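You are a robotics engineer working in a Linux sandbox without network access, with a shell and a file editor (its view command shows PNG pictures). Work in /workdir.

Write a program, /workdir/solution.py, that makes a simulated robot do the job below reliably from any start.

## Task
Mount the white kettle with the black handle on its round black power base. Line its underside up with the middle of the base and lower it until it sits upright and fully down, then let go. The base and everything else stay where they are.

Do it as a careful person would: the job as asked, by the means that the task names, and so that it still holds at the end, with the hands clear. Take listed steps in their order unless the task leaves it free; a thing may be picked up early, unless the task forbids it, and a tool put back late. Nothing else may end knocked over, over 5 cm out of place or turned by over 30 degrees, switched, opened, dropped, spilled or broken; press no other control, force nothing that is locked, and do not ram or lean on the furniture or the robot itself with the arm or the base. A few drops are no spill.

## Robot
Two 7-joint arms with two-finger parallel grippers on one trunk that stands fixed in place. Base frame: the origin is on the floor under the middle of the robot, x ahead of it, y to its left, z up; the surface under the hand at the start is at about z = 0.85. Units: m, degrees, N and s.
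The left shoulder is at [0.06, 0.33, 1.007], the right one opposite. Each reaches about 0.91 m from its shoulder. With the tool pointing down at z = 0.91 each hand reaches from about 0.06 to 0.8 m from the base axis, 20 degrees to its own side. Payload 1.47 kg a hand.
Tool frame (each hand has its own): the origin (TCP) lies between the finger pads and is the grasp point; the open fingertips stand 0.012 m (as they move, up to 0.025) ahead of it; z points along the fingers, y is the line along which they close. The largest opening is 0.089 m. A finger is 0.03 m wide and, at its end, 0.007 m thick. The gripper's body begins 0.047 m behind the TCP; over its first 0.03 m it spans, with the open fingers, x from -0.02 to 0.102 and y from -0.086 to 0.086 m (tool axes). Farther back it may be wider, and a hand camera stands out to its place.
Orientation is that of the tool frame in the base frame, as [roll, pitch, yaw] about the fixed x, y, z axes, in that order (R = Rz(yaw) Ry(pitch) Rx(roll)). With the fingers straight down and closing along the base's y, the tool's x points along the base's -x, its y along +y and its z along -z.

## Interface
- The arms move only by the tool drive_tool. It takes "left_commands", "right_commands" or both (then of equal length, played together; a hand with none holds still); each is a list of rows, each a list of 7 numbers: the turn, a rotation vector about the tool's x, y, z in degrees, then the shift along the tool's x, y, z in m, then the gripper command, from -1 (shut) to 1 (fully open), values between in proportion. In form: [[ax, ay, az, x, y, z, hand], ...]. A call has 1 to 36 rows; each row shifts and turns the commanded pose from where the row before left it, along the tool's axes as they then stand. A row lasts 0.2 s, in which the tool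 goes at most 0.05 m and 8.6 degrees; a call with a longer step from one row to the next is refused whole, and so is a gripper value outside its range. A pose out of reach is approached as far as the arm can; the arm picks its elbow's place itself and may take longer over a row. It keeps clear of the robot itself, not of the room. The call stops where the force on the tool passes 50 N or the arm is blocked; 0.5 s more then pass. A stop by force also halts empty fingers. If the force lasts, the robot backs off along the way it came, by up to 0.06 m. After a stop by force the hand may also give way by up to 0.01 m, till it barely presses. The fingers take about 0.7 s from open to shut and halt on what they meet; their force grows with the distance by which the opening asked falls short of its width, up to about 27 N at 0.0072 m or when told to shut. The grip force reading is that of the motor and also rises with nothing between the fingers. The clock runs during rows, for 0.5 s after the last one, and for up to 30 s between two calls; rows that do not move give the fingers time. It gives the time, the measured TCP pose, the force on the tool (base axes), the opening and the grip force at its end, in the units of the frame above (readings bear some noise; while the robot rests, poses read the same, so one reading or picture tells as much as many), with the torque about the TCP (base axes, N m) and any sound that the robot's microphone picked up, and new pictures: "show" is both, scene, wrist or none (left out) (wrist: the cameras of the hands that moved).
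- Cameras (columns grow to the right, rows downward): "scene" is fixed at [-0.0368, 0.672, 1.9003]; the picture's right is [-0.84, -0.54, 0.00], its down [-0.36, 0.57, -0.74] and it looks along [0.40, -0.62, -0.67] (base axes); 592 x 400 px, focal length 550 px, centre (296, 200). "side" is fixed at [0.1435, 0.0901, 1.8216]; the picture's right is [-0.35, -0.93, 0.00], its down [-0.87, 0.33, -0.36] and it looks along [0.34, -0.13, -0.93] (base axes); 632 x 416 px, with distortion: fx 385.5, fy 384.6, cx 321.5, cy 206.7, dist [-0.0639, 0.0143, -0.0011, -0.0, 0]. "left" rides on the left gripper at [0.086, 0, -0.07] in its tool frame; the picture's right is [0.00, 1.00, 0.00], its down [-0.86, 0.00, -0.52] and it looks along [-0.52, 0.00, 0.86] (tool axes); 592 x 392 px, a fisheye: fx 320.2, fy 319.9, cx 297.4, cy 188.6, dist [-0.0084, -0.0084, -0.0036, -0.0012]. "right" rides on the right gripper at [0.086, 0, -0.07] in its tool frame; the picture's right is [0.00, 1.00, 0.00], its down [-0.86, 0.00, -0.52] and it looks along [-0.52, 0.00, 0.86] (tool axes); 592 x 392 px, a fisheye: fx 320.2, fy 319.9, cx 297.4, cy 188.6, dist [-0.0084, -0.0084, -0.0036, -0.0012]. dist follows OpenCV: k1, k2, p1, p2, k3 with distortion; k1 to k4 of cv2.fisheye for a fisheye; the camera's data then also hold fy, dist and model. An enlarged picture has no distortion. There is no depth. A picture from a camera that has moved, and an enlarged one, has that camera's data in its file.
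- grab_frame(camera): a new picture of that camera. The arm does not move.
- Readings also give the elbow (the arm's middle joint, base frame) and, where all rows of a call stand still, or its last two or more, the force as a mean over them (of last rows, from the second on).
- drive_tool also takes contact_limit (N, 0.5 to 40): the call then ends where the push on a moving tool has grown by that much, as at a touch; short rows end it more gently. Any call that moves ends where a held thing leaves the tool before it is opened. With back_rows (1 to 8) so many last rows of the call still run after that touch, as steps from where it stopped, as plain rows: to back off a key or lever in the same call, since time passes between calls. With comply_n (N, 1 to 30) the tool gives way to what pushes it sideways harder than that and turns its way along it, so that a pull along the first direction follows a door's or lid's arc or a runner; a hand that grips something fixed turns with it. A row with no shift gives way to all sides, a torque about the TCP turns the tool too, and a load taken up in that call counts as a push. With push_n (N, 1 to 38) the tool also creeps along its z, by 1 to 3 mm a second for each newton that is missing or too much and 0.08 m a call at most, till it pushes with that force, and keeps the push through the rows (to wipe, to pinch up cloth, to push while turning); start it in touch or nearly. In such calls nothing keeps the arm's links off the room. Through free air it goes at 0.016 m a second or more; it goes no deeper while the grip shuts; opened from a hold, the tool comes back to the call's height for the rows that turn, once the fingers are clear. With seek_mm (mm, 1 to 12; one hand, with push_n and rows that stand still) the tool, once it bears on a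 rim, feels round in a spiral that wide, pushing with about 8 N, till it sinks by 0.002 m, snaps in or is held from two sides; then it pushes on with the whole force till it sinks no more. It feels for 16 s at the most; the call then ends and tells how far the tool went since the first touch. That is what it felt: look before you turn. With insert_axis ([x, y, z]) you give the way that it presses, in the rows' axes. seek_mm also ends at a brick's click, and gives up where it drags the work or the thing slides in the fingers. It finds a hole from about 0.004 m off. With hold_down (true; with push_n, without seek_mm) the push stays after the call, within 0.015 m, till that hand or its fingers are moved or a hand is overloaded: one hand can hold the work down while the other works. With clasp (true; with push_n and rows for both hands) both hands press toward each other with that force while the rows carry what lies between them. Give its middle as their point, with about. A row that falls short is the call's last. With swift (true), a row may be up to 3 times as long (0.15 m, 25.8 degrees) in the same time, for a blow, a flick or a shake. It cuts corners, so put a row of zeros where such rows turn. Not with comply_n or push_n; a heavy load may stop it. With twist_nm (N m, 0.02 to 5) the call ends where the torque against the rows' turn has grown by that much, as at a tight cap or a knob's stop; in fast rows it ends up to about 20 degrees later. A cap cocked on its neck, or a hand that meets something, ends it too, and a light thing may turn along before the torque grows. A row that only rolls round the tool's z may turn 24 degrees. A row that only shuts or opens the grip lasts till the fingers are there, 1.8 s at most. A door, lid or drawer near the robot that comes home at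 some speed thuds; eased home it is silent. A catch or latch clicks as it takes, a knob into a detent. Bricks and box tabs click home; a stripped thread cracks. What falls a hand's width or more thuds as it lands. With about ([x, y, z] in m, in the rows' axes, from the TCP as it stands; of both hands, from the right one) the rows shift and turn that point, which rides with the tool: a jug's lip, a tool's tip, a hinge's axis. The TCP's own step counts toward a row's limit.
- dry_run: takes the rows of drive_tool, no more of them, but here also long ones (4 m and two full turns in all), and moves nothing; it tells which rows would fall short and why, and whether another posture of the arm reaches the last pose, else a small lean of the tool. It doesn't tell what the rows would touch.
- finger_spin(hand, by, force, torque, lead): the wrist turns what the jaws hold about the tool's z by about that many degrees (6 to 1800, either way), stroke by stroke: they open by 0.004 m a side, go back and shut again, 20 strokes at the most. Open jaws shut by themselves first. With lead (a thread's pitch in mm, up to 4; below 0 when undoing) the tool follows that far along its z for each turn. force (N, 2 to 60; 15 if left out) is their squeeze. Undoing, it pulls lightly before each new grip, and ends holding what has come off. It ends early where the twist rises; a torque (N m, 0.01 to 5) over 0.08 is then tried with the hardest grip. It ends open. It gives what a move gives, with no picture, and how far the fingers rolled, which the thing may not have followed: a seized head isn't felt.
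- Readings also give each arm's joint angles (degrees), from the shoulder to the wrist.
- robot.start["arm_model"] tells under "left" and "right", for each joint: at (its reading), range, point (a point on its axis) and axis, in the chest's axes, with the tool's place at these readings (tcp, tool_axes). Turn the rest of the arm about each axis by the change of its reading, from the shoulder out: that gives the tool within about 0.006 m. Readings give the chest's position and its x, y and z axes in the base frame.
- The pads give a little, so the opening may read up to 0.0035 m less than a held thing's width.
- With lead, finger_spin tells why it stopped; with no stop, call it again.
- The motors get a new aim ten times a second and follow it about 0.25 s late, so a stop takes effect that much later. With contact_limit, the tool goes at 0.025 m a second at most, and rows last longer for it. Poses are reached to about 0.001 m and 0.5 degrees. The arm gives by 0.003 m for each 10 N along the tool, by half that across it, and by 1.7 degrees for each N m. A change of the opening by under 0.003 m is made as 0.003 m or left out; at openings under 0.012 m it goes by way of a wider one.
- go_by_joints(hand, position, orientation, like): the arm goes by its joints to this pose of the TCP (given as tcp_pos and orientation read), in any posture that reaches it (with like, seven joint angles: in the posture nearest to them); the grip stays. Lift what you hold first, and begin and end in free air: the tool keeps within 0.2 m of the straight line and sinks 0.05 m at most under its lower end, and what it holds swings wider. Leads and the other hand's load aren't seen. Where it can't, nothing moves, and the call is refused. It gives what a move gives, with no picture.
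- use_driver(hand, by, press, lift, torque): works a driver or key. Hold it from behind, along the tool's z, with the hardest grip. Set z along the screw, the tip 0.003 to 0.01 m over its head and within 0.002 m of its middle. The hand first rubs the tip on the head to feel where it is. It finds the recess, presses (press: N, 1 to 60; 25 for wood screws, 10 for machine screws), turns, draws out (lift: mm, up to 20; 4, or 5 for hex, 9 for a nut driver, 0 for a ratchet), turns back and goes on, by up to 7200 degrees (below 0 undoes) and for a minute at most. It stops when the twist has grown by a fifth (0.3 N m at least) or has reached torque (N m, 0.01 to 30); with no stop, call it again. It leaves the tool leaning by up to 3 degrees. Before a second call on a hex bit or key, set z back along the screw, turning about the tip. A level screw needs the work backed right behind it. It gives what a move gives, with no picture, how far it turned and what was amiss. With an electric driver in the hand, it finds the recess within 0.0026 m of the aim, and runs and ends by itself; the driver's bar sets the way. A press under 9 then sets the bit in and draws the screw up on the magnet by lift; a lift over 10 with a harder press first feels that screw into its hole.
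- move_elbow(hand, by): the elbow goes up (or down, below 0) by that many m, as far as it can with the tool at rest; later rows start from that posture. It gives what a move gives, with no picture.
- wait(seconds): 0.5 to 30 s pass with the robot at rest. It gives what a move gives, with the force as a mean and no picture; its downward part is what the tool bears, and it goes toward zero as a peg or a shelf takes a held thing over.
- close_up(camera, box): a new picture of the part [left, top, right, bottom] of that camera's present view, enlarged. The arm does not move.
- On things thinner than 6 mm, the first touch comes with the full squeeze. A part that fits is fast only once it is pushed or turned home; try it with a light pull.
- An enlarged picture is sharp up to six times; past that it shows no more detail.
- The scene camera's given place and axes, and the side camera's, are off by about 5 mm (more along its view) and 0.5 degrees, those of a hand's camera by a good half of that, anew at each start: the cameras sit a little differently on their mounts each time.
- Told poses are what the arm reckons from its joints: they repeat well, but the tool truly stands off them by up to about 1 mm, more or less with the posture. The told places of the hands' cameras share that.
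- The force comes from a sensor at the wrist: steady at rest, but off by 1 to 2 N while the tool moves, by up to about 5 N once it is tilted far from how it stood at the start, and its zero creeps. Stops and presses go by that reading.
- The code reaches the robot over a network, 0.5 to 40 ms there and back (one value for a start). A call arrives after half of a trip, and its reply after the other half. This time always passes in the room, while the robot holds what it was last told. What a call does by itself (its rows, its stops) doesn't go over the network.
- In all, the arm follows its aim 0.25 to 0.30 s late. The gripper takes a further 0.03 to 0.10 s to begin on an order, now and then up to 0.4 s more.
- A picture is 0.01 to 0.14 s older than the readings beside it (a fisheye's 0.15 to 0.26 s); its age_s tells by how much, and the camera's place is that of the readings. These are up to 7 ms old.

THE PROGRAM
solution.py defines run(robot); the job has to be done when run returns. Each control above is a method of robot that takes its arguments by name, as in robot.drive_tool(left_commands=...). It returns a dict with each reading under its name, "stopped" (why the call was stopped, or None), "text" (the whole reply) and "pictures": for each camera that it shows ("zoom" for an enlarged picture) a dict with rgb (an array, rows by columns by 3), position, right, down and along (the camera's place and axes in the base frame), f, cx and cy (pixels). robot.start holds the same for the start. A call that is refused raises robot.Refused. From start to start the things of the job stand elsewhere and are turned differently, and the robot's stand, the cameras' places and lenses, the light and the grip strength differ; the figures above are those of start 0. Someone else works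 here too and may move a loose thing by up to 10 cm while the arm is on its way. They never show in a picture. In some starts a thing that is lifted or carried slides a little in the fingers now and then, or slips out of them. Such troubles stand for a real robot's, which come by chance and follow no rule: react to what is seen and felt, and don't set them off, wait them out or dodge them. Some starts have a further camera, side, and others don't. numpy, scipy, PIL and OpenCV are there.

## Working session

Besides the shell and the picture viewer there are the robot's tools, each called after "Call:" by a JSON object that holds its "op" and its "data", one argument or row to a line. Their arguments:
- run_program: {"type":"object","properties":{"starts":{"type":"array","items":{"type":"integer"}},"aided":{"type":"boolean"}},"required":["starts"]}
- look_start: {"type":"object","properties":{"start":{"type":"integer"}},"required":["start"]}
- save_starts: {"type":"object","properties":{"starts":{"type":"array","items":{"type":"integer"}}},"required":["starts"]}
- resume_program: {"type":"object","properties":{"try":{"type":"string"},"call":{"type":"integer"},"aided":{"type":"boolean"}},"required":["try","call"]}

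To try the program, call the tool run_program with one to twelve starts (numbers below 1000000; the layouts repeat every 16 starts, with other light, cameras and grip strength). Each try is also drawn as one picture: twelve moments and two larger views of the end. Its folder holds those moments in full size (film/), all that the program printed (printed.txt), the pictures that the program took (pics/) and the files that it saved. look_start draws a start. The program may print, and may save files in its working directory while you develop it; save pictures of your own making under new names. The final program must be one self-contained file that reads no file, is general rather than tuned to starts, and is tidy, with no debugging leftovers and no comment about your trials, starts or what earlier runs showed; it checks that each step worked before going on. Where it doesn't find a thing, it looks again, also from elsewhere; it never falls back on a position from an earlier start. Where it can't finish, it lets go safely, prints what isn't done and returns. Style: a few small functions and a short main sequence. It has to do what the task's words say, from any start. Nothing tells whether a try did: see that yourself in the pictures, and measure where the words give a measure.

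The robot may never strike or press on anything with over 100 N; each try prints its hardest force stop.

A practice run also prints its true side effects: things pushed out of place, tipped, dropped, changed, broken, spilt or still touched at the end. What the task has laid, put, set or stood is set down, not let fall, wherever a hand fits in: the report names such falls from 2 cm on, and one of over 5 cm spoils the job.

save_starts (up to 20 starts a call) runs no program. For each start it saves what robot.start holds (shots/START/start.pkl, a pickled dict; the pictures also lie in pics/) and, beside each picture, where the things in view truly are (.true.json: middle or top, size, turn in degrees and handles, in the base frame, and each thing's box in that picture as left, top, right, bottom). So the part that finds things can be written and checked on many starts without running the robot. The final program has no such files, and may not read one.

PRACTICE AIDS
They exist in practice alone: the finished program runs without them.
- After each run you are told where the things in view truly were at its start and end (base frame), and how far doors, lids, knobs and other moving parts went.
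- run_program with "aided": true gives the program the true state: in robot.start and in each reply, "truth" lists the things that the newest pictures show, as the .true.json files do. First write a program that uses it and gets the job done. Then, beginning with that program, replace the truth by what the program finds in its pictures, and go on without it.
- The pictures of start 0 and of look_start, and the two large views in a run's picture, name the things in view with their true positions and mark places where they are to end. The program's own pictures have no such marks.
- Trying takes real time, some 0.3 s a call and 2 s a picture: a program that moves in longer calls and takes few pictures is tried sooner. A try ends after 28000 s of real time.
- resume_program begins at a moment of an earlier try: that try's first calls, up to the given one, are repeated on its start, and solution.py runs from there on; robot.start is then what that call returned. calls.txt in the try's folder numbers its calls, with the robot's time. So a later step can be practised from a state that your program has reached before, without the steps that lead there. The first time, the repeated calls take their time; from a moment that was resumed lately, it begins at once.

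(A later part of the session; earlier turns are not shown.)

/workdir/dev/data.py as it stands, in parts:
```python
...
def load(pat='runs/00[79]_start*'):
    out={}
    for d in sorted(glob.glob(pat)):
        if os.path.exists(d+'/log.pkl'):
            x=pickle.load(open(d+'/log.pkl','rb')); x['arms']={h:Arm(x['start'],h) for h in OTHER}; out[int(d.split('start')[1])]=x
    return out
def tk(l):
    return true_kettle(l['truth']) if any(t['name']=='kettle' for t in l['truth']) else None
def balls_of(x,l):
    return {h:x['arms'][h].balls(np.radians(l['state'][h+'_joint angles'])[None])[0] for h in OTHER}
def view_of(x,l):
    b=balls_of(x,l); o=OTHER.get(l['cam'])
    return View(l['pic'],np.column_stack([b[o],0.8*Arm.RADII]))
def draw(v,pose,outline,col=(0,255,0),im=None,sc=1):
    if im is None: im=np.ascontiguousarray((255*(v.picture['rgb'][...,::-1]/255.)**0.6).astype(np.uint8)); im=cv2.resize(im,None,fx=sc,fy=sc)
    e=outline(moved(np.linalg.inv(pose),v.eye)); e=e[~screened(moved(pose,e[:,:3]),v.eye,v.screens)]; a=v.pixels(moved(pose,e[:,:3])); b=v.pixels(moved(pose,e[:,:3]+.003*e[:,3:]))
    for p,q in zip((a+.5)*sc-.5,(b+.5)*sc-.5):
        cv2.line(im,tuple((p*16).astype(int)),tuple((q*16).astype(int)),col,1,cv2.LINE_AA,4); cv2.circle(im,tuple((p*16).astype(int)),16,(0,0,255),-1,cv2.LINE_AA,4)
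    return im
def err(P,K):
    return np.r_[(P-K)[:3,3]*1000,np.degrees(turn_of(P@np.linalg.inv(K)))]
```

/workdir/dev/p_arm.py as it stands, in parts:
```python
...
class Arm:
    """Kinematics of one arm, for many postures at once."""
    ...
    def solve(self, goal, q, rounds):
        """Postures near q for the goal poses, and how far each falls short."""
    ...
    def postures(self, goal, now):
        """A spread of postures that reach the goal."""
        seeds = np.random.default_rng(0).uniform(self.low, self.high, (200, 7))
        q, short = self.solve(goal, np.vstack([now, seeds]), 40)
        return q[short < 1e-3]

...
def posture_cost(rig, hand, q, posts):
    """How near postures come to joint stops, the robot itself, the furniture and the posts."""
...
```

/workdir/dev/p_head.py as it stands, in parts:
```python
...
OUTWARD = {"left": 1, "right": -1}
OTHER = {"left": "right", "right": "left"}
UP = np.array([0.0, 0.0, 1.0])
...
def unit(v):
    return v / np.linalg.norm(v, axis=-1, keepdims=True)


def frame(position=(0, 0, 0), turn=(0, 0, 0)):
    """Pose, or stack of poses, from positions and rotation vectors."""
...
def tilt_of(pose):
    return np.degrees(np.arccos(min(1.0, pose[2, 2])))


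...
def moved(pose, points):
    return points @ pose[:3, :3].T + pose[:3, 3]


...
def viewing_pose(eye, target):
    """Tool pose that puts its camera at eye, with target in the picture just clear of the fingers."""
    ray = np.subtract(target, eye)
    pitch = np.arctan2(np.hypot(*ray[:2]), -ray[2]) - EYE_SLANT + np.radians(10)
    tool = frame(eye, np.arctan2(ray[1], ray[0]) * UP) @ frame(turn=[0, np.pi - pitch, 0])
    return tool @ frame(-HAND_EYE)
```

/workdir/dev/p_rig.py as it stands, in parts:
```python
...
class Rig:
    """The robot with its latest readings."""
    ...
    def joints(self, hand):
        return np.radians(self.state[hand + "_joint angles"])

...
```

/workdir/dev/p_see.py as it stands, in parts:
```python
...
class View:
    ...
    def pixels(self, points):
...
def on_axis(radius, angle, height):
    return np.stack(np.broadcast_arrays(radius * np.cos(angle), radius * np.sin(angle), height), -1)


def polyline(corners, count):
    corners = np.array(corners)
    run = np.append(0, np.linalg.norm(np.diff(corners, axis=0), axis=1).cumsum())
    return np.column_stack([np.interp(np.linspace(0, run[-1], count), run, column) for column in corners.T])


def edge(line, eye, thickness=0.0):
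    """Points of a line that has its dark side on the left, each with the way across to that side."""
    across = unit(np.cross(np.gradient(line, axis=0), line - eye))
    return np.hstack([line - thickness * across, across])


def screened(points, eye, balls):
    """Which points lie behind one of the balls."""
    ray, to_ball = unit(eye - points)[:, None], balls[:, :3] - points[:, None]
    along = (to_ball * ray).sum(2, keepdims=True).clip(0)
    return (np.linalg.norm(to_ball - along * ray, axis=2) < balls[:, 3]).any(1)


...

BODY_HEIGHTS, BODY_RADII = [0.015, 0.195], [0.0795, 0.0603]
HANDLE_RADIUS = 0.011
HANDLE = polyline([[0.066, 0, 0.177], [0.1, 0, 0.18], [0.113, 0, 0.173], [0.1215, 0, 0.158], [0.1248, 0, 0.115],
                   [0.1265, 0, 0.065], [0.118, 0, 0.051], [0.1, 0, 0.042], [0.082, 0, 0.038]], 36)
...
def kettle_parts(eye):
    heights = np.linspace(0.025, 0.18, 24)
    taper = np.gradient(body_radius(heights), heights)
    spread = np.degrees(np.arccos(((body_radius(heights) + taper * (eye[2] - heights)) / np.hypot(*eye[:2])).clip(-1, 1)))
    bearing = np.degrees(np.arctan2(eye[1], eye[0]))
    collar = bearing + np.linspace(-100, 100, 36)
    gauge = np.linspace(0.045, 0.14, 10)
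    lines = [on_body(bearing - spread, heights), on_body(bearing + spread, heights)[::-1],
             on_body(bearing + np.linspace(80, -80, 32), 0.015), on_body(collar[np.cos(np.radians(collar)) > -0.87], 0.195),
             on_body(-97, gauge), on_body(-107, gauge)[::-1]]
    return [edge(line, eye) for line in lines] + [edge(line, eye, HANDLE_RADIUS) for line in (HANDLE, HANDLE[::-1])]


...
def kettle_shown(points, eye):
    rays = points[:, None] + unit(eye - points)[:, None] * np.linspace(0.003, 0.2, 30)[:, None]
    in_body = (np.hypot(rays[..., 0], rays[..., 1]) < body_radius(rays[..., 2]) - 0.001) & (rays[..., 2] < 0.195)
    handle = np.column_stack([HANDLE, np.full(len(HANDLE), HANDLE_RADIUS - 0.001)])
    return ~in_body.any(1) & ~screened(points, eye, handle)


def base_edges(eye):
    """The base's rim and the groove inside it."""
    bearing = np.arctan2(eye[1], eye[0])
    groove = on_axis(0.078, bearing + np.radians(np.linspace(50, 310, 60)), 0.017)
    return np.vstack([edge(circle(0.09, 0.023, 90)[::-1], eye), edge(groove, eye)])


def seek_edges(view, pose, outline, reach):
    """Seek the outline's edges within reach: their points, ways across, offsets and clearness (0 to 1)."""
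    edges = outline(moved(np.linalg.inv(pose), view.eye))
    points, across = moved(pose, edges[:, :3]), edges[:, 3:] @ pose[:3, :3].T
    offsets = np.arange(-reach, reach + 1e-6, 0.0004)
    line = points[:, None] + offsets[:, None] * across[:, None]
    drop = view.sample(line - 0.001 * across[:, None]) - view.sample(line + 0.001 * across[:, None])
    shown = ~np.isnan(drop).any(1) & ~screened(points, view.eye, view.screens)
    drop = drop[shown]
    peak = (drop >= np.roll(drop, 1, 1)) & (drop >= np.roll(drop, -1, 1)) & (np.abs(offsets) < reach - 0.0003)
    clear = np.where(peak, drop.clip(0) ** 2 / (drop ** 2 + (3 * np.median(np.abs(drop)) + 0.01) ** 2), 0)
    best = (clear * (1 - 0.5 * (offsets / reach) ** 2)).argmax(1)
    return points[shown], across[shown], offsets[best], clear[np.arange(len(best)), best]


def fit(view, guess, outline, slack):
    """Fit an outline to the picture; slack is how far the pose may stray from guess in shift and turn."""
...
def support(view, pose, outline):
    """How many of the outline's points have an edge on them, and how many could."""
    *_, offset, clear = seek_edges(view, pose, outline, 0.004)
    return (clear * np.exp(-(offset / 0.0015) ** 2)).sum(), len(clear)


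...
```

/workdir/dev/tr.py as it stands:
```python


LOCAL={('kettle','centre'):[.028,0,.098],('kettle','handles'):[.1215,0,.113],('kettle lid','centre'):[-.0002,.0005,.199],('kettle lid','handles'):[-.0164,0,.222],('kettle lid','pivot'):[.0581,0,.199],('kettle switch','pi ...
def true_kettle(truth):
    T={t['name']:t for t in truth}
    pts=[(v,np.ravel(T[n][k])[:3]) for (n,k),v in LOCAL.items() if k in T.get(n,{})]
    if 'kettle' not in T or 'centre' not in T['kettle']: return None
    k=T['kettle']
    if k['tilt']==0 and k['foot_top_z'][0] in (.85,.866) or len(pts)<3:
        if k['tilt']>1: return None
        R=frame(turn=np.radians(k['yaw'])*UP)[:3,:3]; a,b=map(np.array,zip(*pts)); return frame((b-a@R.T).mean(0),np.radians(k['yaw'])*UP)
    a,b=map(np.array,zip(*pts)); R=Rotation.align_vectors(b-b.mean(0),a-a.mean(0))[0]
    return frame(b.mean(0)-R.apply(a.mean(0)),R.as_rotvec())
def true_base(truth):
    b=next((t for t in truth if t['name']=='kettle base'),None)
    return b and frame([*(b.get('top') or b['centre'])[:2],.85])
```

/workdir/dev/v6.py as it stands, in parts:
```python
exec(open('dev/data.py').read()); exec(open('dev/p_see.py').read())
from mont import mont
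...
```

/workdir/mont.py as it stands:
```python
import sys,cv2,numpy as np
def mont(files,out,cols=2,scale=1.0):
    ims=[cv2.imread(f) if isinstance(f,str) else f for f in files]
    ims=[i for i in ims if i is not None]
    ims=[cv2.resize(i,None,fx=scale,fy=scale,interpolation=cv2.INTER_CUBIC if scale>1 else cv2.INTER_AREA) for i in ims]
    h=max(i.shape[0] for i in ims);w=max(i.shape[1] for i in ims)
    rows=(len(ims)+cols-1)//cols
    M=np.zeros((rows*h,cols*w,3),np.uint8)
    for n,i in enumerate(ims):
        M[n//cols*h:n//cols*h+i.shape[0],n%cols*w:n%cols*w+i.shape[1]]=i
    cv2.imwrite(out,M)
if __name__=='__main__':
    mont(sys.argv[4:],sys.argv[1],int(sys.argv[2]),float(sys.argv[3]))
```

```bash
cd /workdir; python3 - <<'E'
s=open('dev/p_see.py').read()
s=s.replace("[0.015, 0.195], [0.0795, 0.0603]","[0.0165, 0.1965], [0.0797, 0.0603]").replace("80, -80, 32), 0.015)","80, -80, 32), BODY_HEIGHTS[0])").replace("> -0.87], 0.195)","> -0.87], BODY_HEIGHTS[1])").replace("(rays[..., 2] < 0.195)","(rays[..., 2] < BODY_HEIGHTS[1])")
open('dev/p_see.py','w').write(s)
E
cat >> dev/data.py <<'E'
def tool_of(l,h):
    return frame(l['state'][h+'_tcp_pos'],Rotation.from_euler('xyz',l['state'][h+'_orientation'],degrees=True).as_rotvec())
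E
cat > dev/v7.py <<'E'
exec(open('dev/data.py').read()); exec(open('dev/p_see.py').read())
from mont import mont
D=load(); ims=[]
for s,x in D.items():
    L=x['log']; sh=[i for i,l in enumerate(L) if l['tag']=='shut']
    if not sh: continue
    h=OTHER[L[sh[0]]['cam']]; grip=np.linalg.inv(tk(L[sh[0]]))@tool_of(L[sh[0]],h); print(s,h)
    for i in range(sh[0],len(L)):
        l=L[i]; K=tk(l)
        if not l['zoom'] or K is None or l['tag']=='carry' and L[i+1]['tag']=='carry': continue
        G=tool_of(l,h)@np.linalg.inv(grip) if l['tag']!='end' else K
        v=view_of(x,l); P=fit(v,G,kettle_edges,[.01,.01,.01,.06,.06,.15]); su=support(v,P,kettle_edges)
        if l['tag']!='end': grip=np.linalg.inv(P)@tool_of(l,h)
        print('  ',i,l['tag'][:4],l['cam'][0],err(G,K).round().astype(int),err(P,K).round(1),round(su[0]),su[1],'tilt',tilt_of(K).round(1))
E
PYTHONPATH=$PYTHONPATH:. python3 dev/v7.py
```

```text
5 left
   16 shut r [0 0 0 0 0 0] [-3.   7.4 -3.6 -2.2 -0.3  3.5] 68 172 tilt 0.0
   18 lift r [-4  8 -2 -2  0  3] [-1.3 10.2 -6.7 -2.7 -1.   3.5] 73 169 tilt 0.6
   21 carr r [-6  8 -2 -2 -2  3] [-3.3  4.7  3.5 -0.2  0.1  5.7] 81 132 tilt 0.7
   24 seat r [-2  4  3  0  0  6] [-3.3  5.   3.9 -0.1  0.   5.9] 92 132 tilt 0.0
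   26 end l [0 0 0 0 0 0] [-2.8 -2.2  1.4 -0.2 -0.3  1.1] 89 177 tilt 0.0
   27 end r [0 0 0 0 0 0] [-3.7  5.7  4.1  0.   0.   5.3] 89 131 tilt 0.0
9 left
   28 shut r [0 0 0 0 0 0] [ 3.6 -8.4  0.7 -0.6  0.3 -0.4] 55 123 tilt 6.7
   30 lift r [ 6 -9 45 -1  0  0] [ 4.2 -6.7 45.1 -1.   0.7  0.9] 40 127 tilt 6.7
   33 carr r [ 224 -157   40   -1    1   23] [ 221.9 -162.1   34.3   -2.3    2.1   29.9] 28 179 tilt 6.7
   36 seat r [ 224 -163   -6   -2    2   30] [ 225.3 -162.6   -4.2   -3.6    3.    31.7] 12 117 tilt 6.7
   38 end l [0 0 0 0 0 0] [ 0.8 -2.8  2.5  1.2  0.5  0.5] 15 27 tilt 6.7
   39 end r [0 0 0 0 0 0] [ 0.  0.  0. -0. -0. -0.] 0 0 tilt 6.7
16 right
   16 shut l [0 0 0 0 0 0] [-1.8 -6.5  2.1 -0.   0.3  0.3] 48 89 tilt 0.0
   18 lift l [-2 -8  3  0  1  1] [-2.4 -6.5  2.2 -0.2  0.4  0.5] 51 92 tilt 0.5
   21 carr l [ 4 -6  3  0  0  0] [ 2.  -6.8  1.1  0.3  0.4 -0. ] 55 99 tilt 0.1
   24 seat l [ 3 -7  1  0  0  1] [ 3.3 -8.1  0.1  0.4  0.5  0.5] 53 96 tilt 0.0
   26 end l [0 0 0 0 0 0] [ 2.8 -7.3  1.   0.3  0.3  0.2] 92 158 tilt 0.0
   27 end r [0 0 0 0 0 0] [ 5.  -4.1  2.8 -0.1 -0.   0.3] 101 171 tilt 0.0
17 left
   16 shut r [0 0 0 0 0 0] [-3.2  1.8 -2.  -1.2 -0.1  0.5] 51 129 tilt 0.0
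   18 lift r [-3  3  0  0  0  0] [-2.7  0.3 -1.1 -1.1 -0.2  0.3] 52 134 tilt 0.8
   21 carr r [-2  3  2  0  0  0] [-0.6  8.2 -3.6  0.2 -0.3  1. ] 30 103 tilt 1.9
   24 seat r [-2  5 -6 -1  0  1] [ 0.8 10.9 -6.1  0.2  0.   1.1] 36 102 tilt 0.0
   26 end l [0 0 0 0 0 0] [ 3.2  0.5  1.2 -0.1  0.2 -0.2] 85 173 tilt 0.0
   27 end r [0 0 0 0 0 0] [-3.4  3.9  0.1 -0.5  0.1  0.1] 57 179 tilt 0.0
18 left
   16 shut r [0 0 0 0 0 0] [-0.3  5.5 -0.4 -0.9 -0.2 -0.3] 67 138 tilt 0.0
   18 lift r [-1  6  1 -1  0  0] [-0.3  5.2 -0.2 -0.9 -0.5  0.1] 63 137 tilt 0.6
   21 carr r [1 7 5 0 1 1] [ 2.2  4.9  1.5 -0.5 -0.2  0. ] 77 139 tilt 1.2
   24 seat r [ 3  3  1 -1  0  0] [ 2.2  6.2  0.5 -0.6  0.2  0.1] 75 136 tilt 0.0
   26 end l [0 0 0 0 0 0] [ 8.8 -4.1  0.3 -0.3 -0.1 -0.4] 121 196 tilt 0.0
   27 end r [0 0 0 0 0 0] [ 1.6  5.7  1.6 -0.3  0.  -0. ] 105 198 tilt 0.0
19 left
   16 shut r [0 0 0 0 0 0] [-3.6  3.3 -2.5 -1.   0.3 -0.2] 63 126 tilt 0.0
   18 lift r [-3  4 -1 -1  0  0] [-3.2  2.8 -0.9 -0.6  0.   0.3] 64 129 tilt 0.8
   21 carr r [-6  4  7  0  1  2] [-5.8  2.5  1.8  0.7 -0.8  0.8] 48 113 tilt 0.5
   24 seat r [-5  2  2  1 -1  1] [-3.2  4.7 -0.2  1.  -0.4  0.4] 49 110 tilt 0.4
   26 end l [0 0 0 0 0 0] [ 1.9 -0.   3.6 -0.3 -0.4  4.6] 103 191 tilt 0.0
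   27 end r [0 0 0 0 0 0] [-3.1  4.2 -1.8  0.2  0.4  0. ] 79 197 tilt 0.0
20 left
   16 shut r [0 0 0 0 0 0] [ 2.4 -2.   2.6 -0.1 -0.   0.6] 38 88 tilt 0.0
   18 lift r [ 6  3 19  2 -1  1] [ 2.9 -6.6  9.1  1.8 -0.3  0.8] 47 91 tilt 2.5
   21 carr r [ 35   9   2   5 -14   8] [ 8.6  2.1 -2.8  2.1 -2.4  0.9] 61 148 tilt 14.9
   24 seat r [17  3 -5  3 -4  4] [ 1.7 -3.   0.2  0.3 -0.2 -0.2] 88 142 tilt 16.5
22 right
   16 shut l [0 0 0 0 0 0] [-2.8 -6.6 -1.6  0.6 -0.2 -0.8] 51 115 tilt 0.0
   18 lift l [  2 -23  20  -6  -3  -2] [-1.4 -3.9  6.9 -1.9 -0.5 -0.9] 58 131 tilt 8.0
   21 carr l [116 -52 -33 -16 -41  12] [114.4 -49.4 -37.5 -15.9 -42.9  16.2] 20 88 tilt 49.5
   24 seat l [114   6 -77 -11 -73 -18] [105.8   9.9 -86.7 -11.9 -73.8 -16.5] 12 93 tilt 75.9
24 left
   16 shut r [0 0 0 0 0 0] [-4.8 -1.7 -4.5 -2.9 -0.2  3.1] 70 179 tilt 0.0
   18 lift r [-6 -4  7 -5  0  1] [-4.7 -1.1 -4.6 -2.5 -0.5  3.1] 66 179 tilt 2.6
   21 carr r [-6 -4  0 -9 -7 -8] [ 2.7 -9.   2.8 -4.5 -3.6 -3. ] 31 128 tilt 11.9
   24 seat r [ 2 -9  4 -5 -3 -3] [-2.5 -4.6  5.3 -1.   0.5 -5. ] 63 128 tilt 11.0
25 left
   16 shut r [0 0 0 0 0 0] [ 3.   1.1  6.8 -0.4  0.1  4.4] 58 130 tilt 0.0
   18 lift r [ 3  1  8 -1  0  4] [ 2.7  1.3  6.6 -0.3  0.1  4.3] 55 130 tilt 0.4
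   21 carr r [0 0 8 1 0 4] [ 7.6  4.1  4.8 -0.  -0.5 -0.5] 35 106 tilt 0.9
   24 seat r [7 4 4 0 0 0] [8.4 9.2 1.5 0.2 0.7 0. ] 38 101 tilt 0.0
   26 end l [0 0 0 0 0 0] [ 6.1 -3.9 -0.5  0.3 -0.1  0.2] 89 190 tilt 0.0
   27 end r [0 0 0 0 0 0] [ 7.   5.9  3.5 -0.7  0.5 -0.3] 68 185 tilt 0.0
26 right
   16 shut l [0 0 0 0 0 0] [-0.4 -4.7  2.9  0.4 -0.1  0.3] 34 82 tilt 0.0
   18 lift l [-1 -6  4  0  0  1] [-0.8 -5.5  2.1  0.4  0.1  0.5] 37 80 tilt 0.4
   21 carr l [ 3 -5  9  0  0  0] [ 1.4 -4.5  5.9 -0.  -0.2  0. ] 46 95 tilt 1.0
   24 seat l [ 2 -4  5  0  0  0] [ 3.  -5.4  5.2 -0.1 -0.2  0. ] 48 92 tilt 0.0
   26 end l [0 0 0 0 0 0] [ 3.1 -5.   4.6  0.2 -0.1  0.2] 89 166 tilt 0.0
   27 end r [0 0 0 0 0 0] [-4.6  1.5  6.7  0.1  0.3  0.5] 96 173 tilt 0.0
27 left
   16 shut r [0 0 0 0 0 0] [-2.2  6.2  4.9  0.1  0.3 -0.2] 56 104 tilt 0.0
   18 lift r [-2 10 14  1  0  0] [-3.6  5.2  7.5  0.8  1.3 -0.5] 53 114 tilt 1.7
   21 carr r [-4 10  8  3  1  2] [ 2.8  6.3  5.2  0.4 -0.   0.5] 91 147 tilt 0.9
   24 seat r [3 4 4 0 0 0] [ 3.3  6.4  4.6 -0.   0.2  0.3] 99 144 tilt 1.0
28 left
   16 shut r [0 0 0 0 0 0] [-2.6  2.9 -4.  -0.8 -0.1  0.2] 73 135 tilt 0.0
   18 lift r [-2  4 -2  0  0  0] [-2.   2.5 -3.8 -0.8 -0.1  0. ] 79 137 tilt 0.8
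   21 carr r [-4  5 -3  0  1  1] [ 0.7  1.9 -4.3 -0.6  0.6  0. ] 58 119 tilt 1.4
   24 seat r [ 1  0 -6 -1  1 -1] [ 2.6  1.7 -5.4 -1.   0.4 -0.3] 59 116 tilt 1.1
30 left
   16 shut r [0 0 0 0 0 0] [-6.3  8.2 -8.9 -2.4  0.6  2. ] 61 176 tilt 0.0
   18 lift r [-7  9 -8 -2  1  2] [-7.5  7.5 -7.5 -2.4  0.9  2.5] 59 176 tilt 0.6
   21 carr r [ 21 -13  -7   0  -9   9] [-4.1 -1.  -0.2  0.1 -0.1 -1.2] 65 140 tilt 7.4
   24 seat r [17 -3 -2 -1 -8  0] [-2.4  0.5 -1.   0.4 -0.1  0.3] 86 144 tilt 14.8
   26 end l [0 0 0 0 0 0] [ 0.  0.  0.  0.  0. -0.] 0 0 tilt 0.0
   27 end r [0 0 0 0 0 0] [ 0.  0.  0.  0.  0. -0.] 0 0 tilt 0.0
numpy/_core/fromnumeric.py:3860: RuntimeWarning: Mean of empty slice.
  return _methods._mean(a, axis=axis, dtype=dtype,
numpy/_core/_methods.py:144: RuntimeWarning: invalid value encountered in divide
  ret = ret.dtype.type(ret / rcount)
```

```bash
cd /workdir; cat > dev/v8.py <<'E'
exec(open('dev/data.py').read()); exec(open('dev/p_see.py').read())
from mont import mont
import sys
D=load(); ims=[]
for a in sys.argv[1:]:
    s,i=map(int,a.split('/')); x=D[s]; l=x['log'][i]; K=tk(l); v=view_of(x,l); P=fit(v,K,kettle_edges,[.01,.01,.01,.06,.06,.15]); print(a,err(P,K).round(1))
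    P=fit(v,K,kettle_edges,[.01,.01,.01,.001,.001,.001]); print(a,err(P,K).round(1))
    im=draw(v,P,kettle_edges,sc=2); c=(2*v.pixels(P[:3,3]+.1*UP)).astype(int).clip(330,1184-330); ims.append(im[c[1]-330:c[1]+330,c[0]-300:c[0]+300][::-1,::-1].copy())
mont(ims,'v/a.png',3,1)
E
PYTHONPATH=$PYTHONPATH:. python3 dev/v8.py 5/16 24/16 30/16 17/24 25/24 5/24
```

```text
5/16 [-3.   7.4 -3.6 -2.2 -0.3  3.5]
5/16 [-5.4  4.2  3.5 -0.  -0.  -0. ]
24/16 [-4.8 -1.7 -4.5 -2.9 -0.2  3.1]
24/16 [-6.1 -6.6  5.6 -0.  -0.  -0. ]
30/16 [-6.3  8.2 -8.9 -2.4  0.6  2. ]
30/16 [-6.8  1.7  3.2 -0.   0.  -0. ]
17/24 [-1.5  7.8 -1.3  1.  -0.8  0.8]
17/24 [-1.   6.6 -3.4  0.   0.   0. ]
25/24 [ 6.8  7.   2.9  0.1  0.9 -0.3]
25/24 [ 6.9  5.8  4.3 -0.  -0.  -0. ]
5/24 [-3.3  5.   3.9 -0.1  0.   5.8]
5/24 [-3.3  5.   4.  -0.  -0.   0. ]
```

View /workdir/v/a.png

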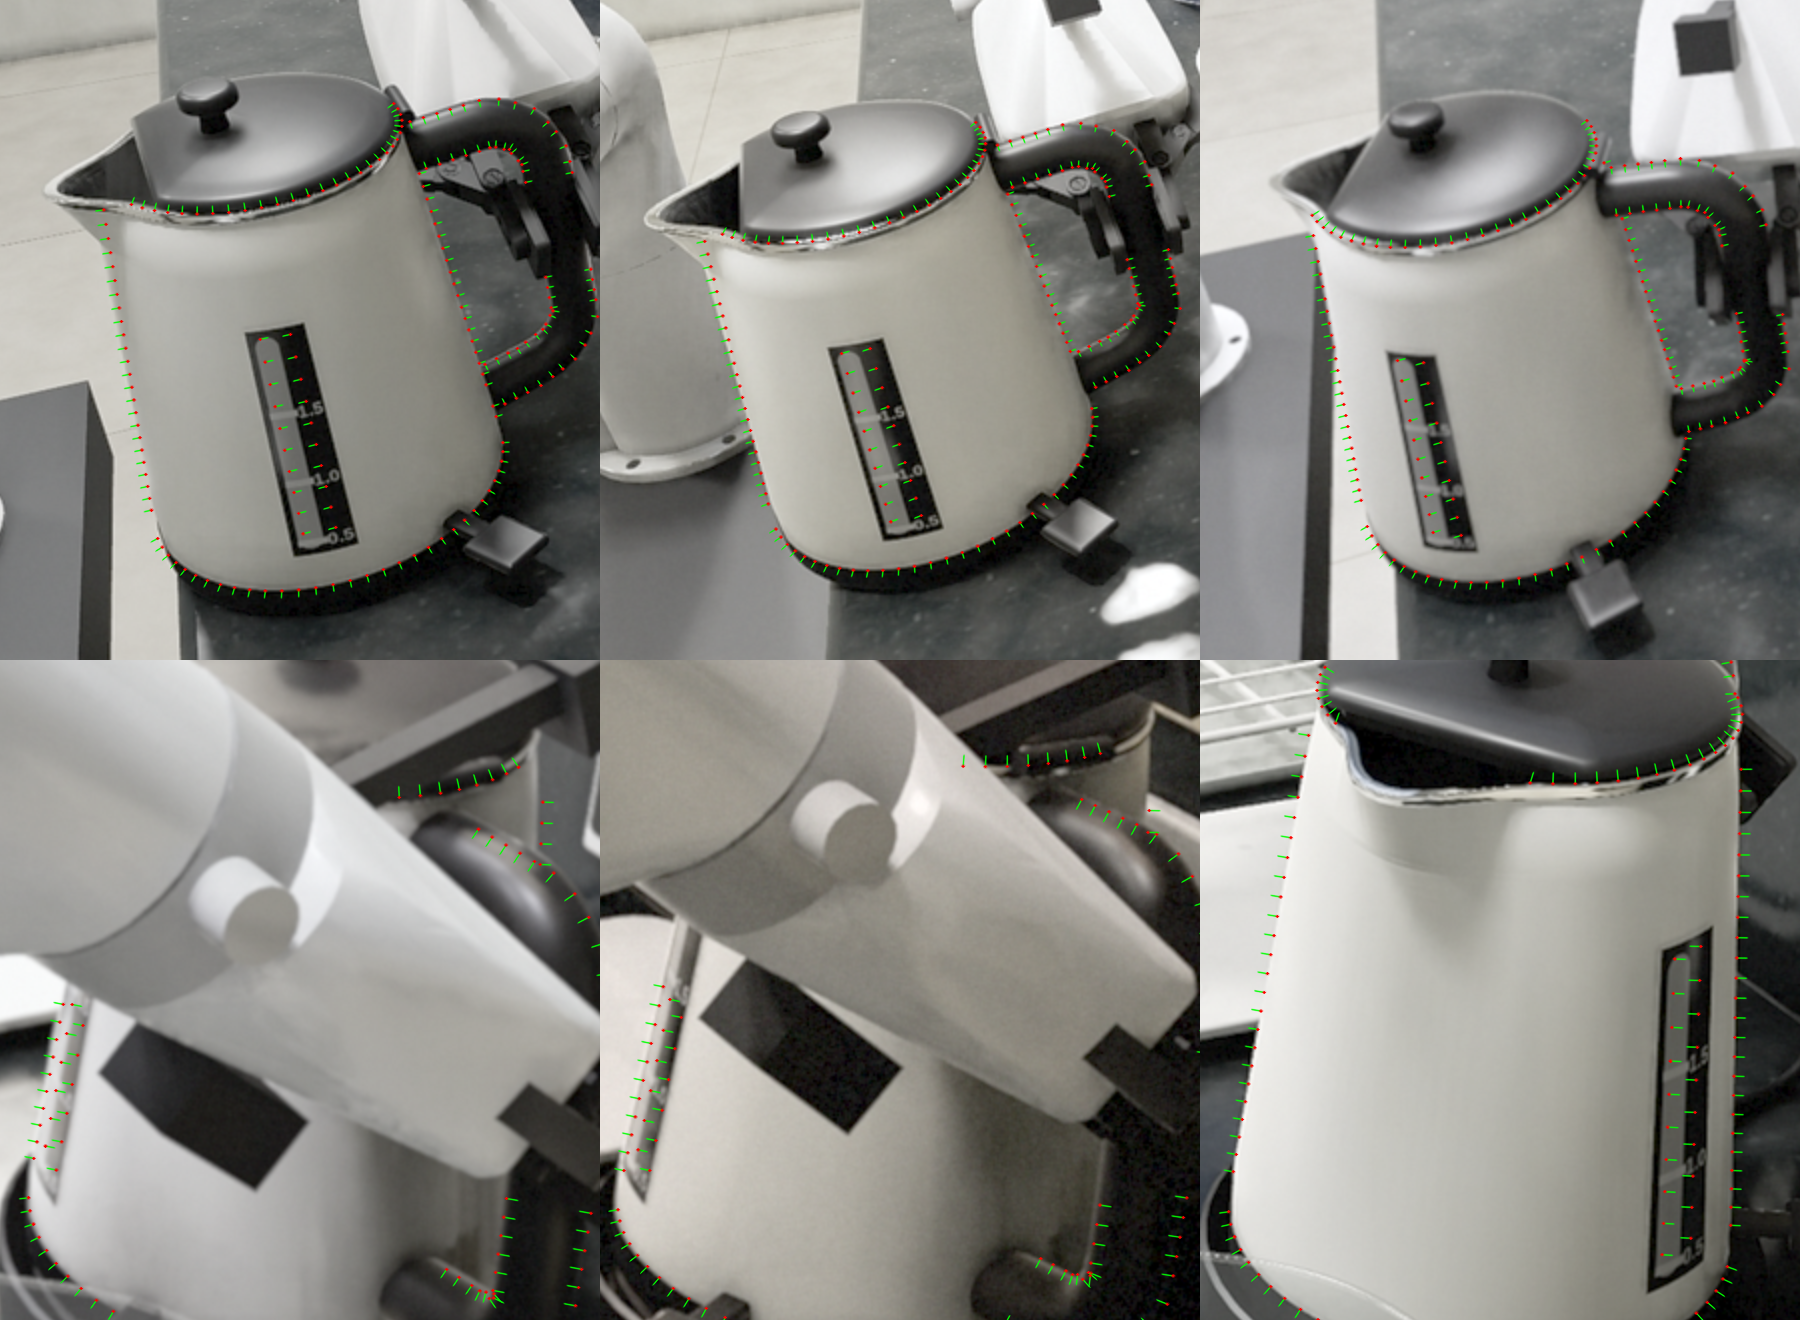

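```bash
cd /workdir; cat > dev/v9.py <<'E'
exec(open('dev/data.py').read()); exec(open('dev/p_see.py').read())
D=load()
items=[]
for s,x in D.items():
    for i,l in enumerate(x['log']):
        if l['cam']=='scene' or l['tag'] in('Bbase','Abase','A','B','A2','carry','trouble'): continue
        if not l['zoom'] and l['tag'] not in('hover','pre'): continue
        K=tk(l)
        if K is None or tilt_of(K)>.1 or s==9 and i>24: continue
        items.append([view_of(x,l),K,K.copy(),l['zoom']])
print(len(items))
names='side0 side1 sk_r sk_z co_r co_z g_a g_w g_r0 g_r1 g_z0 g_z1 h_x h_z h_r'.split()
par=np.array([.0797,.0603,.0797,.0165,.0603,.1965,-100,.011,.079,.067,.038,.146,0,.0015,.011])
def model(par):
    p=dict(zip(names,par))
    def parts(eye):
        heights = np.linspace(0.03, 0.175, 24); rad=np.interp(heights,[.0165,.1965],par[:2])
        taper=(par[1]-par[0])/.18
        spread = np.arccos(((rad + taper * (eye[2] - heights)) / np.hypot(*eye[:2])).clip(-1, 1)); b=np.arctan2(eye[1], eye[0])
        collar=b+np.radians(np.linspace(-70,70,30))
        G=frame(turn=np.radians(p['g_a'])*UP); w=p['g_w']
        c=[[p['g_r0'],w,p['g_z0']],[p['g_r1'],w,p['g_z1']],[p['g_r1'],-w,p['g_z1']],[p['g_r0'],-w,p['g_z0']]]
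        g=[moved(G,np.linspace(c[k],c[(k+1)%4],n)[1:-1]) for k,n in enumerate((14,5,14,5))]
        H=HANDLE+[p['h_x'],0,p['h_z']]
        lines=[on_axis(rad,b-spread,heights),on_axis(rad,b+spread,heights)[::-1],on_axis(p['sk_r'],b+np.radians(np.linspace(70,-70,32)),p['sk_z']),on_axis(p['co_r'],collar[np.cos(collar)>-.82],p['co_z']),*g]
        return np.vstack([edge(line, eye) for line in lines] + [edge(line, eye, p['h_r']) for line in (H, H[::-1])])
    return parts
sig=np.array([.003]*6+[3]+[.003]*8); par0=par.copy()
for it in range(6):
    M=model(par); reach=.007 if it<2 else .004
    def outline(e): E=M(e); return E[kettle_shown(E[:,:3],e)]
    HH=np.diag(sig**-2.); bb=-(par-par0)*sig**-2.; su=0
    for itx in items:
        v,K,P,z=itx; P=itx[2]=fit(v,K,outline,[.006,.006,.006,1e-4,1e-4,1e-4]); e=moved(np.linalg.inv(P),v.eye); E=M(e); su+=support(v,P,outline)[0]
        p,a,o,c=seek_edges(v,P,outline,reach); pl=moved(np.linalg.inv(P),p); k=np.linalg.norm(pl[:,None]-E[:,:3],axis=2).argmin(1)
        J=np.column_stack([((model(par+.01*sig*(np.arange(len(par))==j))(e)-E)[k,:3]*E[k,3:]).sum(1)/(.01*sig[j]) for j in range(len(par))])
        w=c/(1+(o/(reach/3))**2)**2/.002**2
        A=np.hstack([J,a]); Hh=A.T*w@A; b=A.T@(w*o); n=len(par)
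        Hh[n:,n:]+=np.eye(3)/.004**2; b[n:]-=(P-K)[:3,3]/.004**2
        S=Hh[:n,n:]@np.linalg.inv(Hh[n:,n:]); HH+=Hh[:n,:n]-S@Hh[n:,:n]; bb+=b[:n]-S@b[n:]
    par=par+np.linalg.solve(HH,bb)
    dep=[((P-K)[:3,3]@unit(K[:3,3]-v.eye),(P-K)[2,3]) for v,K,P,z in items]
    print(round(su),np.mean(dep,0)*1000,dict(zip(names,par.round(4).tolist())))
E
python3 dev/v9.py
```

```text
139
9411 [0.31  1.759] {'side0': 0.08, 'side1': 0.06, 'sk_r': 0.0788, 'sk_z': 0.0192, 'co_r': 0.0591, 'co_z': 0.1988, 'g_a': -100.6703, 'g_w': 0.0113, 'g_r0': 0.0782, 'g_r1': 0.0663, 'g_z0': 0.0387, 'g_z1': 0.1474, 'h_x': -0.0008, 'h_z': 0.0032, 'h_r': 0.0107}
9516 [0.096 0.305] {'side0': 0.08, 'side1': 0.06, 'sk_r': 0.0787, 'sk_z': 0.0194, 'co_r': 0.0586, 'co_z': 0.1988, 'g_a': -101.4295, 'g_w': 0.0118, 'g_r0': 0.0773, 'g_r1': 0.0656, 'g_z0': 0.0376, 'g_z1': 0.1469, 'h_x': -0.0008, 'h_z': 0.003, 'h_r': 0.0106}
9651 [0.239 0.032] {'side0': 0.08, 'side1': 0.0599, 'sk_r': 0.0787, 'sk_z': 0.0193, 'co_r': 0.0585, 'co_z': 0.1988, 'g_a': -101.793, 'g_w': 0.012, 'g_r0': 0.0769, 'g_r1': 0.0652, 'g_z0': 0.0372, 'g_z1': 0.1465, 'h_x': -0.0007, 'h_z': 0.0028, 'h_r': 0.0106}
9753 [0.193 0.083] {'side0': 0.0801, 'side1': 0.0599, 'sk_r': 0.0787, 'sk_z': 0.0193, 'co_r': 0.0584, 'co_z': 0.1988, 'g_a': -101.9353, 'g_w': 0.0121, 'g_r0': 0.0768, 'g_r1': 0.065, 'g_z0': 0.0371, 'g_z1': 0.1464, 'h_x': -0.0007, 'h_z': 0.0028, 'h_r': 0.0106}
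9770 [0.206 0.048] {'side0': 0.0801, 'side1': 0.0599, 'sk_r': 0.0787, 'sk_z': 0.0193, 'co_r': 0.0584, 'co_z': 0.1988, 'g_a': -101.9857, 'g_w': 0.0121, 'g_r0': 0.0767, 'g_r1': 0.065, 'g_z0': 0.037, 'g_z1': 0.1463, 'h_x': -0.0007, 'h_z': 0.0027, 'h_r': 0.0106}
9781 [0.192 0.063] {'side0': 0.0801, 'side1': 0.0599, 'sk_r': 0.0787, 'sk_z': 0.0193, 'co_r': 0.0584, 'co_z': 0.1988, 'g_a': -102.0053, 'g_w': 0.0121, 'g_r0': 0.0767, 'g_r1': 0.0649, 'g_z0': 0.0369, 'g_z1': 0.1463, 'h_x': -0.0007, 'h_z': 0.0027, 'h_r': 0.0106}
numpy/_core/fromnumeric.py:3860: RuntimeWarning: Mean of empty slice.
  return _methods._mean(a, axis=axis, dtype=dtype,
numpy/_core/_methods.py:144: RuntimeWarning: invalid value encountered in divide
  ret = ret.dtype.type(ret / rcount)
```

```bash
cd /workdir; python3 - <<'E'
s=open('dev/p_see.py').read()
a=s.index('BODY_HEIGHTS, BODY'); b=s.index('def base_edges')
s=s[:a]+'''FOOT_RADIUS, BODY_TOP, BODY_TAPER, HANDLE_RADIUS = 0.075, 0.197, 0.112, 0.0106
HANDLE = polyline([[0.065, 0, 0.18], [0.1, 0, 0.1825], [0.112, 0, 0.1755], [0.121, 0, 0.161], [0.124, 0, 0.118],
                   [0.126, 0, 0.068], [0.1175, 0, 0.0535], [0.1, 0, 0.045], [0.081, 0, 0.041]], 36)
GAUGE = moved(frame(turn=np.radians(-102) * UP), polyline(
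    [[0.0767, 0.012, 0.037], [0.065, 0.012, 0.146], [0.065, -0.012, 0.146], [0.0767, -0.012, 0.037]], 28))


def body_radius(height):
    return 0.082 - BODY_TAPER * height


def kettle_edges(eye):
    """The kettle's flanks, foot, lid, gauge and handle, as far as they show from an eye in its own frame."""
    bearing, heights = np.arctan2(eye[1], eye[0]), np.linspace(0.03, 0.175, 24)
    radii = body_radius(heights)
    spread = np.arccos(np.clip(body_radius(eye[2]) / np.hypot(*eye[:2]), -1, 1))
    front = bearing + np.radians(np.linspace(-70, 70, 32))
    lines = [on_axis(radii, bearing - spread, heights), on_axis(radii, bearing + spread, heights)[::-1],
             on_axis(0.0787, front[::-1], 0.0193), on_axis(0.0584, front[np.cos(front) > -0.82], 0.1988)]
    lines += [GAUGE] * int(unit(GAUGE[:, :2].mean(0)) @ unit(eye - GAUGE.mean(0))[:2] > 0.3)
    edges = np.vstack([edge(line, eye) for line in lines]
                      + [edge(line, eye, HANDLE_RADIUS) for line in (HANDLE, HANDLE[::-1])])
    points = edges[:, :3]
    x, y, z = (points + unit(eye - points) * np.linspace(0.004, 0.2, 30)[:, None, None]).T
    behind_body = ((np.hypot(x, y) < body_radius(z) - 0.0015) & (z < BODY_TOP)).any(1)
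    return edges[~behind_body & ~screened(points, eye, balls_of(HANDLE, HANDLE_RADIUS - 0.001))]


'''+s[b:]
s=s.replace('''def screened''','''def balls_of(centres, radii):
    return np.column_stack([centres, np.broadcast_to(radii, len(centres))])


def screened''')
s=s.replace('''def base_edges''','''def kettle_balls(kettle):
    heights = np.linspace(0.03, 0.18, 6)
    return balls_of(moved(kettle, heights[:, None] * UP), body_radius(heights))


def base_edges''')
s=s.replace("(3 * np.median(np.abs(drop)) + 0.01)","(3 * np.median(np.append(np.abs(drop), 0)) + 0.01)")
s=s.replace("on_axis(0.078, bearing + np.radians(np.linspace(50, 310, 60)), 0.017)","on_axis(0.0785, bearing + np.radians(np.linspace(80, 280, 50)), 0.0175)")
open('dev/p_see.py','w').write(s)
s=open('dev/data.py').read()
s=s.replace('def balls_of(x,l)','def arm_balls(x,l)').replace("b=balls_of(x,l)","b=arm_balls(x,l)").replace("np.column_stack([b[o],0.8*Arm.RADII]))","np.vstack([np.column_stack([b[o],0.85*Arm.RADII]),fingers(l,l['cam'])]))")
s+='''def fingers(l,h):
    w=l['state'][h+'_gripper_width']/2+.008
    return balls_of(moved(tool_of(l,h),np.array([[0,s*w,z] for s in(-1,1) for z in(-.045,-.025,-.005)])),.016)
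'''
open('dev/data.py','w').write(s)
E
sed -i 's/^for s,x in D.items():$/for s,x in D.items():\n    if s==9: continue/' dev/v7.py; PYTHONPATH=$PYTHONPATH:. python3 dev/v7.py | cut -c1-110 | grep -v lift
```

```text
5 left
   16 shut r [0 0 0 0 0 0] [-4.6  2.9  0.5 -0.1 -0.2  0.1] 97 189 tilt 0.0
   21 carr r [-5  1  5  0  0  0] [-5.2  1.9  2.7  0.2 -0.2  0.1] 89 133 tilt 0.7
   24 seat r [-4  1  2  0 -1  0] [-4.8  2.7  2.7  0.3 -0.3  0.2] 95 134 tilt 0.0
   26 end l [0 0 0 0 0 0] [-4.4 -1.1 -0.9 -0.3 -0.   0.3] 95 176 tilt 0.0
   27 end r [0 0 0 0 0 0] [-4.9  3.7  2.5  0.3 -0.3 -0.3] 94 133 tilt 0.0
16 right
   16 shut l [0 0 0 0 0 0] [-1.3 -4.7  0.1 -0.1 -0.1 -0.2] 43 83 tilt 0.0
   21 carr l [ 2 -5  1  0  0 -1] [ 0.  -6.2 -0.5 -0.   0.1 -0.9] 51 91 tilt 0.1
   24 seat l [ 1 -6 -1  0  0  0] [ 1.4 -6.2 -0.8  0.2  0.1  0.1] 50 89 tilt 0.0
   26 end l [0 0 0 0 0 0] [ 1.1 -5.5 -0.3  0.1 -0.1  0.2] 92 155 tilt 0.0
   27 end r [0 0 0 0 0 0] [ 3.4 -6.1  1.5  0.  -0.3  0.2] 103 168 tilt 0.0
17 left
   16 shut r [0 0 0 0 0 0] [-3.4 -1.5 -1.9 -0.5 -0.   0.7] 54 116 tilt 0.0
   21 carr r [-2  0  2  1  0  0] [-4.9  4.2 -1.8  0.9 -0.5  0.9] 34 87 tilt 1.9
   24 seat r [-6  1 -4  0  0  1] [-2.8  7.6 -4.6  1.  -0.2  0.9] 39 84 tilt 0.0
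   26 end l [0 0 0 0 0 0] [ 2.1  2.  -1.2 -0.   0.1 -0.3] 107 177 tilt 0.0
   27 end r [0 0 0 0 0 0] [-5.4  2.2 -1.2 -0.1 -0.1  0.1] 64 156 tilt 0.0
18 left
   16 shut r [0 0 0 0 0 0] [-1.1  2.2 -0.6 -0.2 -0.2 -0.2] 67 125 tilt 0.0
   21 carr r [-1  5  5  0  0  1] [ 0.1  2.7  0.6  0.  -0.4  0.1] 78 128 tilt 1.2
   24 seat r [ 1  1  0 -1 -1  0] [ 0.4  4.2 -0.7 -0.2  0.1  0.1] 74 124 tilt 0.0
   26 end l [0 0 0 0 0 0] [ 7.6 -2.4 -1.4 -0.2 -0.4 -0.1] 134 201 tilt 0.0
   27 end r [0 0 0 0 0 0] [ 0.2  3.8 -0.2 -0.1 -0.1  0. ] 95 173 tilt 0.0
19 left
   16 shut r [0 0 0 0 0 0] [-3.8  0.3 -2.5 -0.4  0.3 -0.2] 63 113 tilt 0.0
   21 carr r [-7  2  6  0  1  2] [-10.8  -4.1   2.9  -0.5  -0.4   0.5] 45 94 tilt 0.5
   24 seat r [-10  -4   3  -1  -1   0] [-6.9  0.2  0.2  0.2 -0.6  0.6] 44 96 tilt 0.4
   26 end l [0 0 0 0 0 0] [ 0.8  1.8  1.1  0.  -0.4 -0.4] 118 198 tilt 0.0
   27 end r [0 0 0 0 0 0] [-5.3  2.3 -3.1  0.3  0.2  0.2] 82 172 tilt 0.0
20 left
   16 shut r [0 0 0 0 0 0] [ 2.4 -3.7  0.5 -0.  -0.1  0.1] 39 87 tilt 0.0
   21 carr r [ 33   9   0   5 -14   8] [ 6.5  0.2 -4.1  2.2 -2.7  0.8] 62 141 tilt 14.9
   24 seat r [15  1 -7  3 -4  4] [-0.8 -5.2 -1.3  0.3 -0.2 -0.1] 90 132 tilt 16.5
22 right
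   16 shut l [0 0 0 0 0 0] [-3.1 -4.3 -2.2  0.1  0.  -1. ] 47 99 tilt 0.0
   21 carr l [115 -50 -34 -16 -41  13] [111.4 -48.9 -38.4 -16.2 -41.7  18.9] 20 83 tilt 49.5
   24 seat l [111   7 -78 -12 -72 -16] [103.5  11.8 -88.7 -11.9 -73.  -15.3] 9 93 tilt 75.9
24 left
   16 shut r [0 0 0 0 0 0] [-5.5 -7.6  1.4 -0.7 -0.1  0. ] 89 188 tilt 0.0
   21 carr r [ -2  -9   7  -8  -5 -11] [-5.3 -7.2  4.5 -1.4  0.9 -9.8] 66 101 tilt 11.9
   24 seat r [ -6  -7   6  -2   1 -10] [-4.7 -6.4  4.4 -1.   0.6 -8.5] 68 102 tilt 11.0
25 left
   16 shut r [0 0 0 0 0 0] [ 3.3 -0.8  5.2  0.1 -0.1 -0. ] 59 102 tilt 0.0
   21 carr r [-1  2  7  0  0  1] [10.3 -4.8  3.4 -0.4 -0.1 -5.3] 31 91 tilt 0.9
   24 seat r [10 -5  3  0  0 -5] [10.7 -3.1  2.4 -0.5  0.6 -5.4] 30 87 tilt 0.0
   26 end l [0 0 0 0 0 0] [ 4.6 -2.6 -2.1  0.1 -0.4 -0.1] 106 195 tilt 0.0
   27 end r [0 0 0 0 0 0] [ 3.2  3.6  4.1  0.3  0.3 -0.1] 83 191 tilt 0.0
26 right
   16 shut l [0 0 0 0 0 0] [-0.7 -3.   1.7  0.  -0.1 -0.3] 28 62 tilt 0.0
   21 carr l [ 1 -4  9  0  0 -1] [-0.8 -2.3  4.   0.1  0.1  0.1] 47 96 tilt 1.0
   24 seat l [ 0 -1  3  0  0  0] [ 1.8 -4.5  2.3 -0.1  0.1  0. ] 47 91 tilt 0.0
   26 end l [0 0 0 0 0 0] [ 1.4 -3.1  3.4 -0.  -0.4  0.3] 89 164 tilt 0.0
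   27 end r [0 0 0 0 0 0] [-6.1 -0.4  5.3  0.2  0.   0.5] 101 169 tilt 0.0
27 left
   16 shut r [0 0 0 0 0 0] [-2.6  2.3  5.2  0.5 -0.1  0.4] 56 98 tilt 0.0
   21 carr r [-6 10  6  3  1  2] [ 1.3  4.9  2.8  0.6 -0.   0.6] 83 136 tilt 0.9
   24 seat r [2 3 2 0 0 0] [1.6 4.8 2.1 0.1 0.3 0.3] 90 132 tilt 1.0
28 left
   16 shut r [0 0 0 0 0 0] [-2.8  0.2 -4.8 -0.3  0.   0.3] 74 124 tilt 0.0
   21 carr r [-5  2 -4  1  1  1] [-2.4 -1.1 -3.6 -0.  -0.   0.6] 55 101 tilt 1.4
   24 seat r [-2 -3 -5 -1  0  0] [-0.9 -1.8 -3.7 -0.4 -0.4  0.2] 57 100 tilt 1.1
30 left
   16 shut r [0 0 0 0 0 0] [-6.8 -0.3  1.1 -0.1  0.1 -0.3] 84 194 tilt 0.0
   21 carr r [28 -9  1 -1 -6  6] [-6.6 -3.1 -1.   0.4 -0.3 -0.1] 66 133 tilt 7.4
   24 seat r [14 -5 -3  0 -8  1] [-4.9 -1.4 -2.5  0.3 -0.2  0.1] 89 136 tilt 14.8
   26 end l [0 0 0 0 0 0] [ 0.  0.  0.  0.  0. -0.] 0 0 tilt 0.0
   27 end r [0 0 0 0 0 0] [ 0.  0.  0.  0.  0. -0.] 0 0 tilt 0.0
```

```bash
cd /workdir; cat > dev/v10.py <<'E'
exec(open('dev/data.py').read()); exec(open('dev/p_see.py').read())
D=load()
eyes=[(.33,.5,1.36),(.42,.48,1.35),(.5,.45,1.34),(.55,.42,1.33),(.58,.48,1.28),(.55,.33,1.35)]
for s,x in D.items():
    if s==9: continue
    out=''
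    for tag in ('shut','seated'):
        l=[l for l in x['log'] if l['tag']==tag][0]; K=tk(l); ob=l['cam']; b=arm_balls(x,l)[OTHER[ob]]
        for e in eyes:
            e=np.multiply(e,[1,OUTWARD[ob],1]); E=kettle_edges(moved(np.linalg.inv(K),e))
            out+=' %3d'%(~screened(moved(K,E[:,:3]),e,balls_of(b,.85*Arm.RADII))).sum()
        out+=' |'
    print(s,ob[0],out)
exec(open('dev/p_rig.py').read())
class R: start=D[16]['start']
rig=Rig(R)
for e in eyes:
    out=''
    for h in OTHER:
        for t in ([.3,0.1,.95],[.4,-.03,.95],[.55,0,.9],[.8,.05,.95]):
            q=rig.arms[h].postures(viewing_pose(np.multiply(e,[1,OUTWARD[h],1]),t),rig.joints(h))
            out+=' %.2f'%(posture_cost(rig,h,q,[(.6,0,.42,1.1)]).min() if len(q) else 9)
        out+=' |'
    print(e,out)
E
python3 dev/v10.py
```

```text
5 r  190 187 190 191 192 191 | 133 141 149 151 163 147 |
16 l   86 108 116 118 125 118 |  98 108 113 109 124  74 |
17 r  119 117 120 128 134 134 |  89  83  84  94 106  74 |
18 r  128 125 121 124 132 119 | 127 125 127 120 129 117 |
19 r  114 109 126 142 148 149 |  99 105 102 104 117  74 |
20 r   87 121 141 144 145 142 | 131 116 115 112  99 119 |
22 l  104 111 104 117 122 130 | 104 112  98  97 116  75 |
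24 r  188 192 193 193 193 190 | 102 106 107 106 103 109 |
25 r  102 132 133 139 137 146 |  93  88  88  95 111  77 |
26 l   71  86 110 112 122 103 |  94 100 108 101 115  85 |
27 r   95  93  97 112 124 111 | 136 131 130 125 133 123 |
28 r  127 122 124 129 135 122 | 101 113 122 118 125  94 |
30 r  191 190 188 179 182 137 | 136 131 122 115 109 137 |
(0.33, 0.5, 1.36)  0.00 0.00 0.00 0.00 | 0.00 0.00 0.00 0.00 |
(0.42, 0.48, 1.35)  0.00 0.00 0.00 0.00 | 0.02 0.00 0.00 0.00 |
(0.5, 0.45, 1.34)  9.00 9.00 1.56 0.03 | 9.00 9.00 1.64 0.00 |
(0.55, 0.42, 1.33)  9.00 9.00 9.00 9.00 | 9.00 9.00 9.00 2.24 |
(0.58, 0.48, 1.28)  9.00 9.00 9.00 1.33 | 9.00 9.00 9.00 1.38 |
(0.55, 0.33, 1.35)  9.00 9.00 9.00 9.00 | 9.00 9.00 9.00 9.00 |
```

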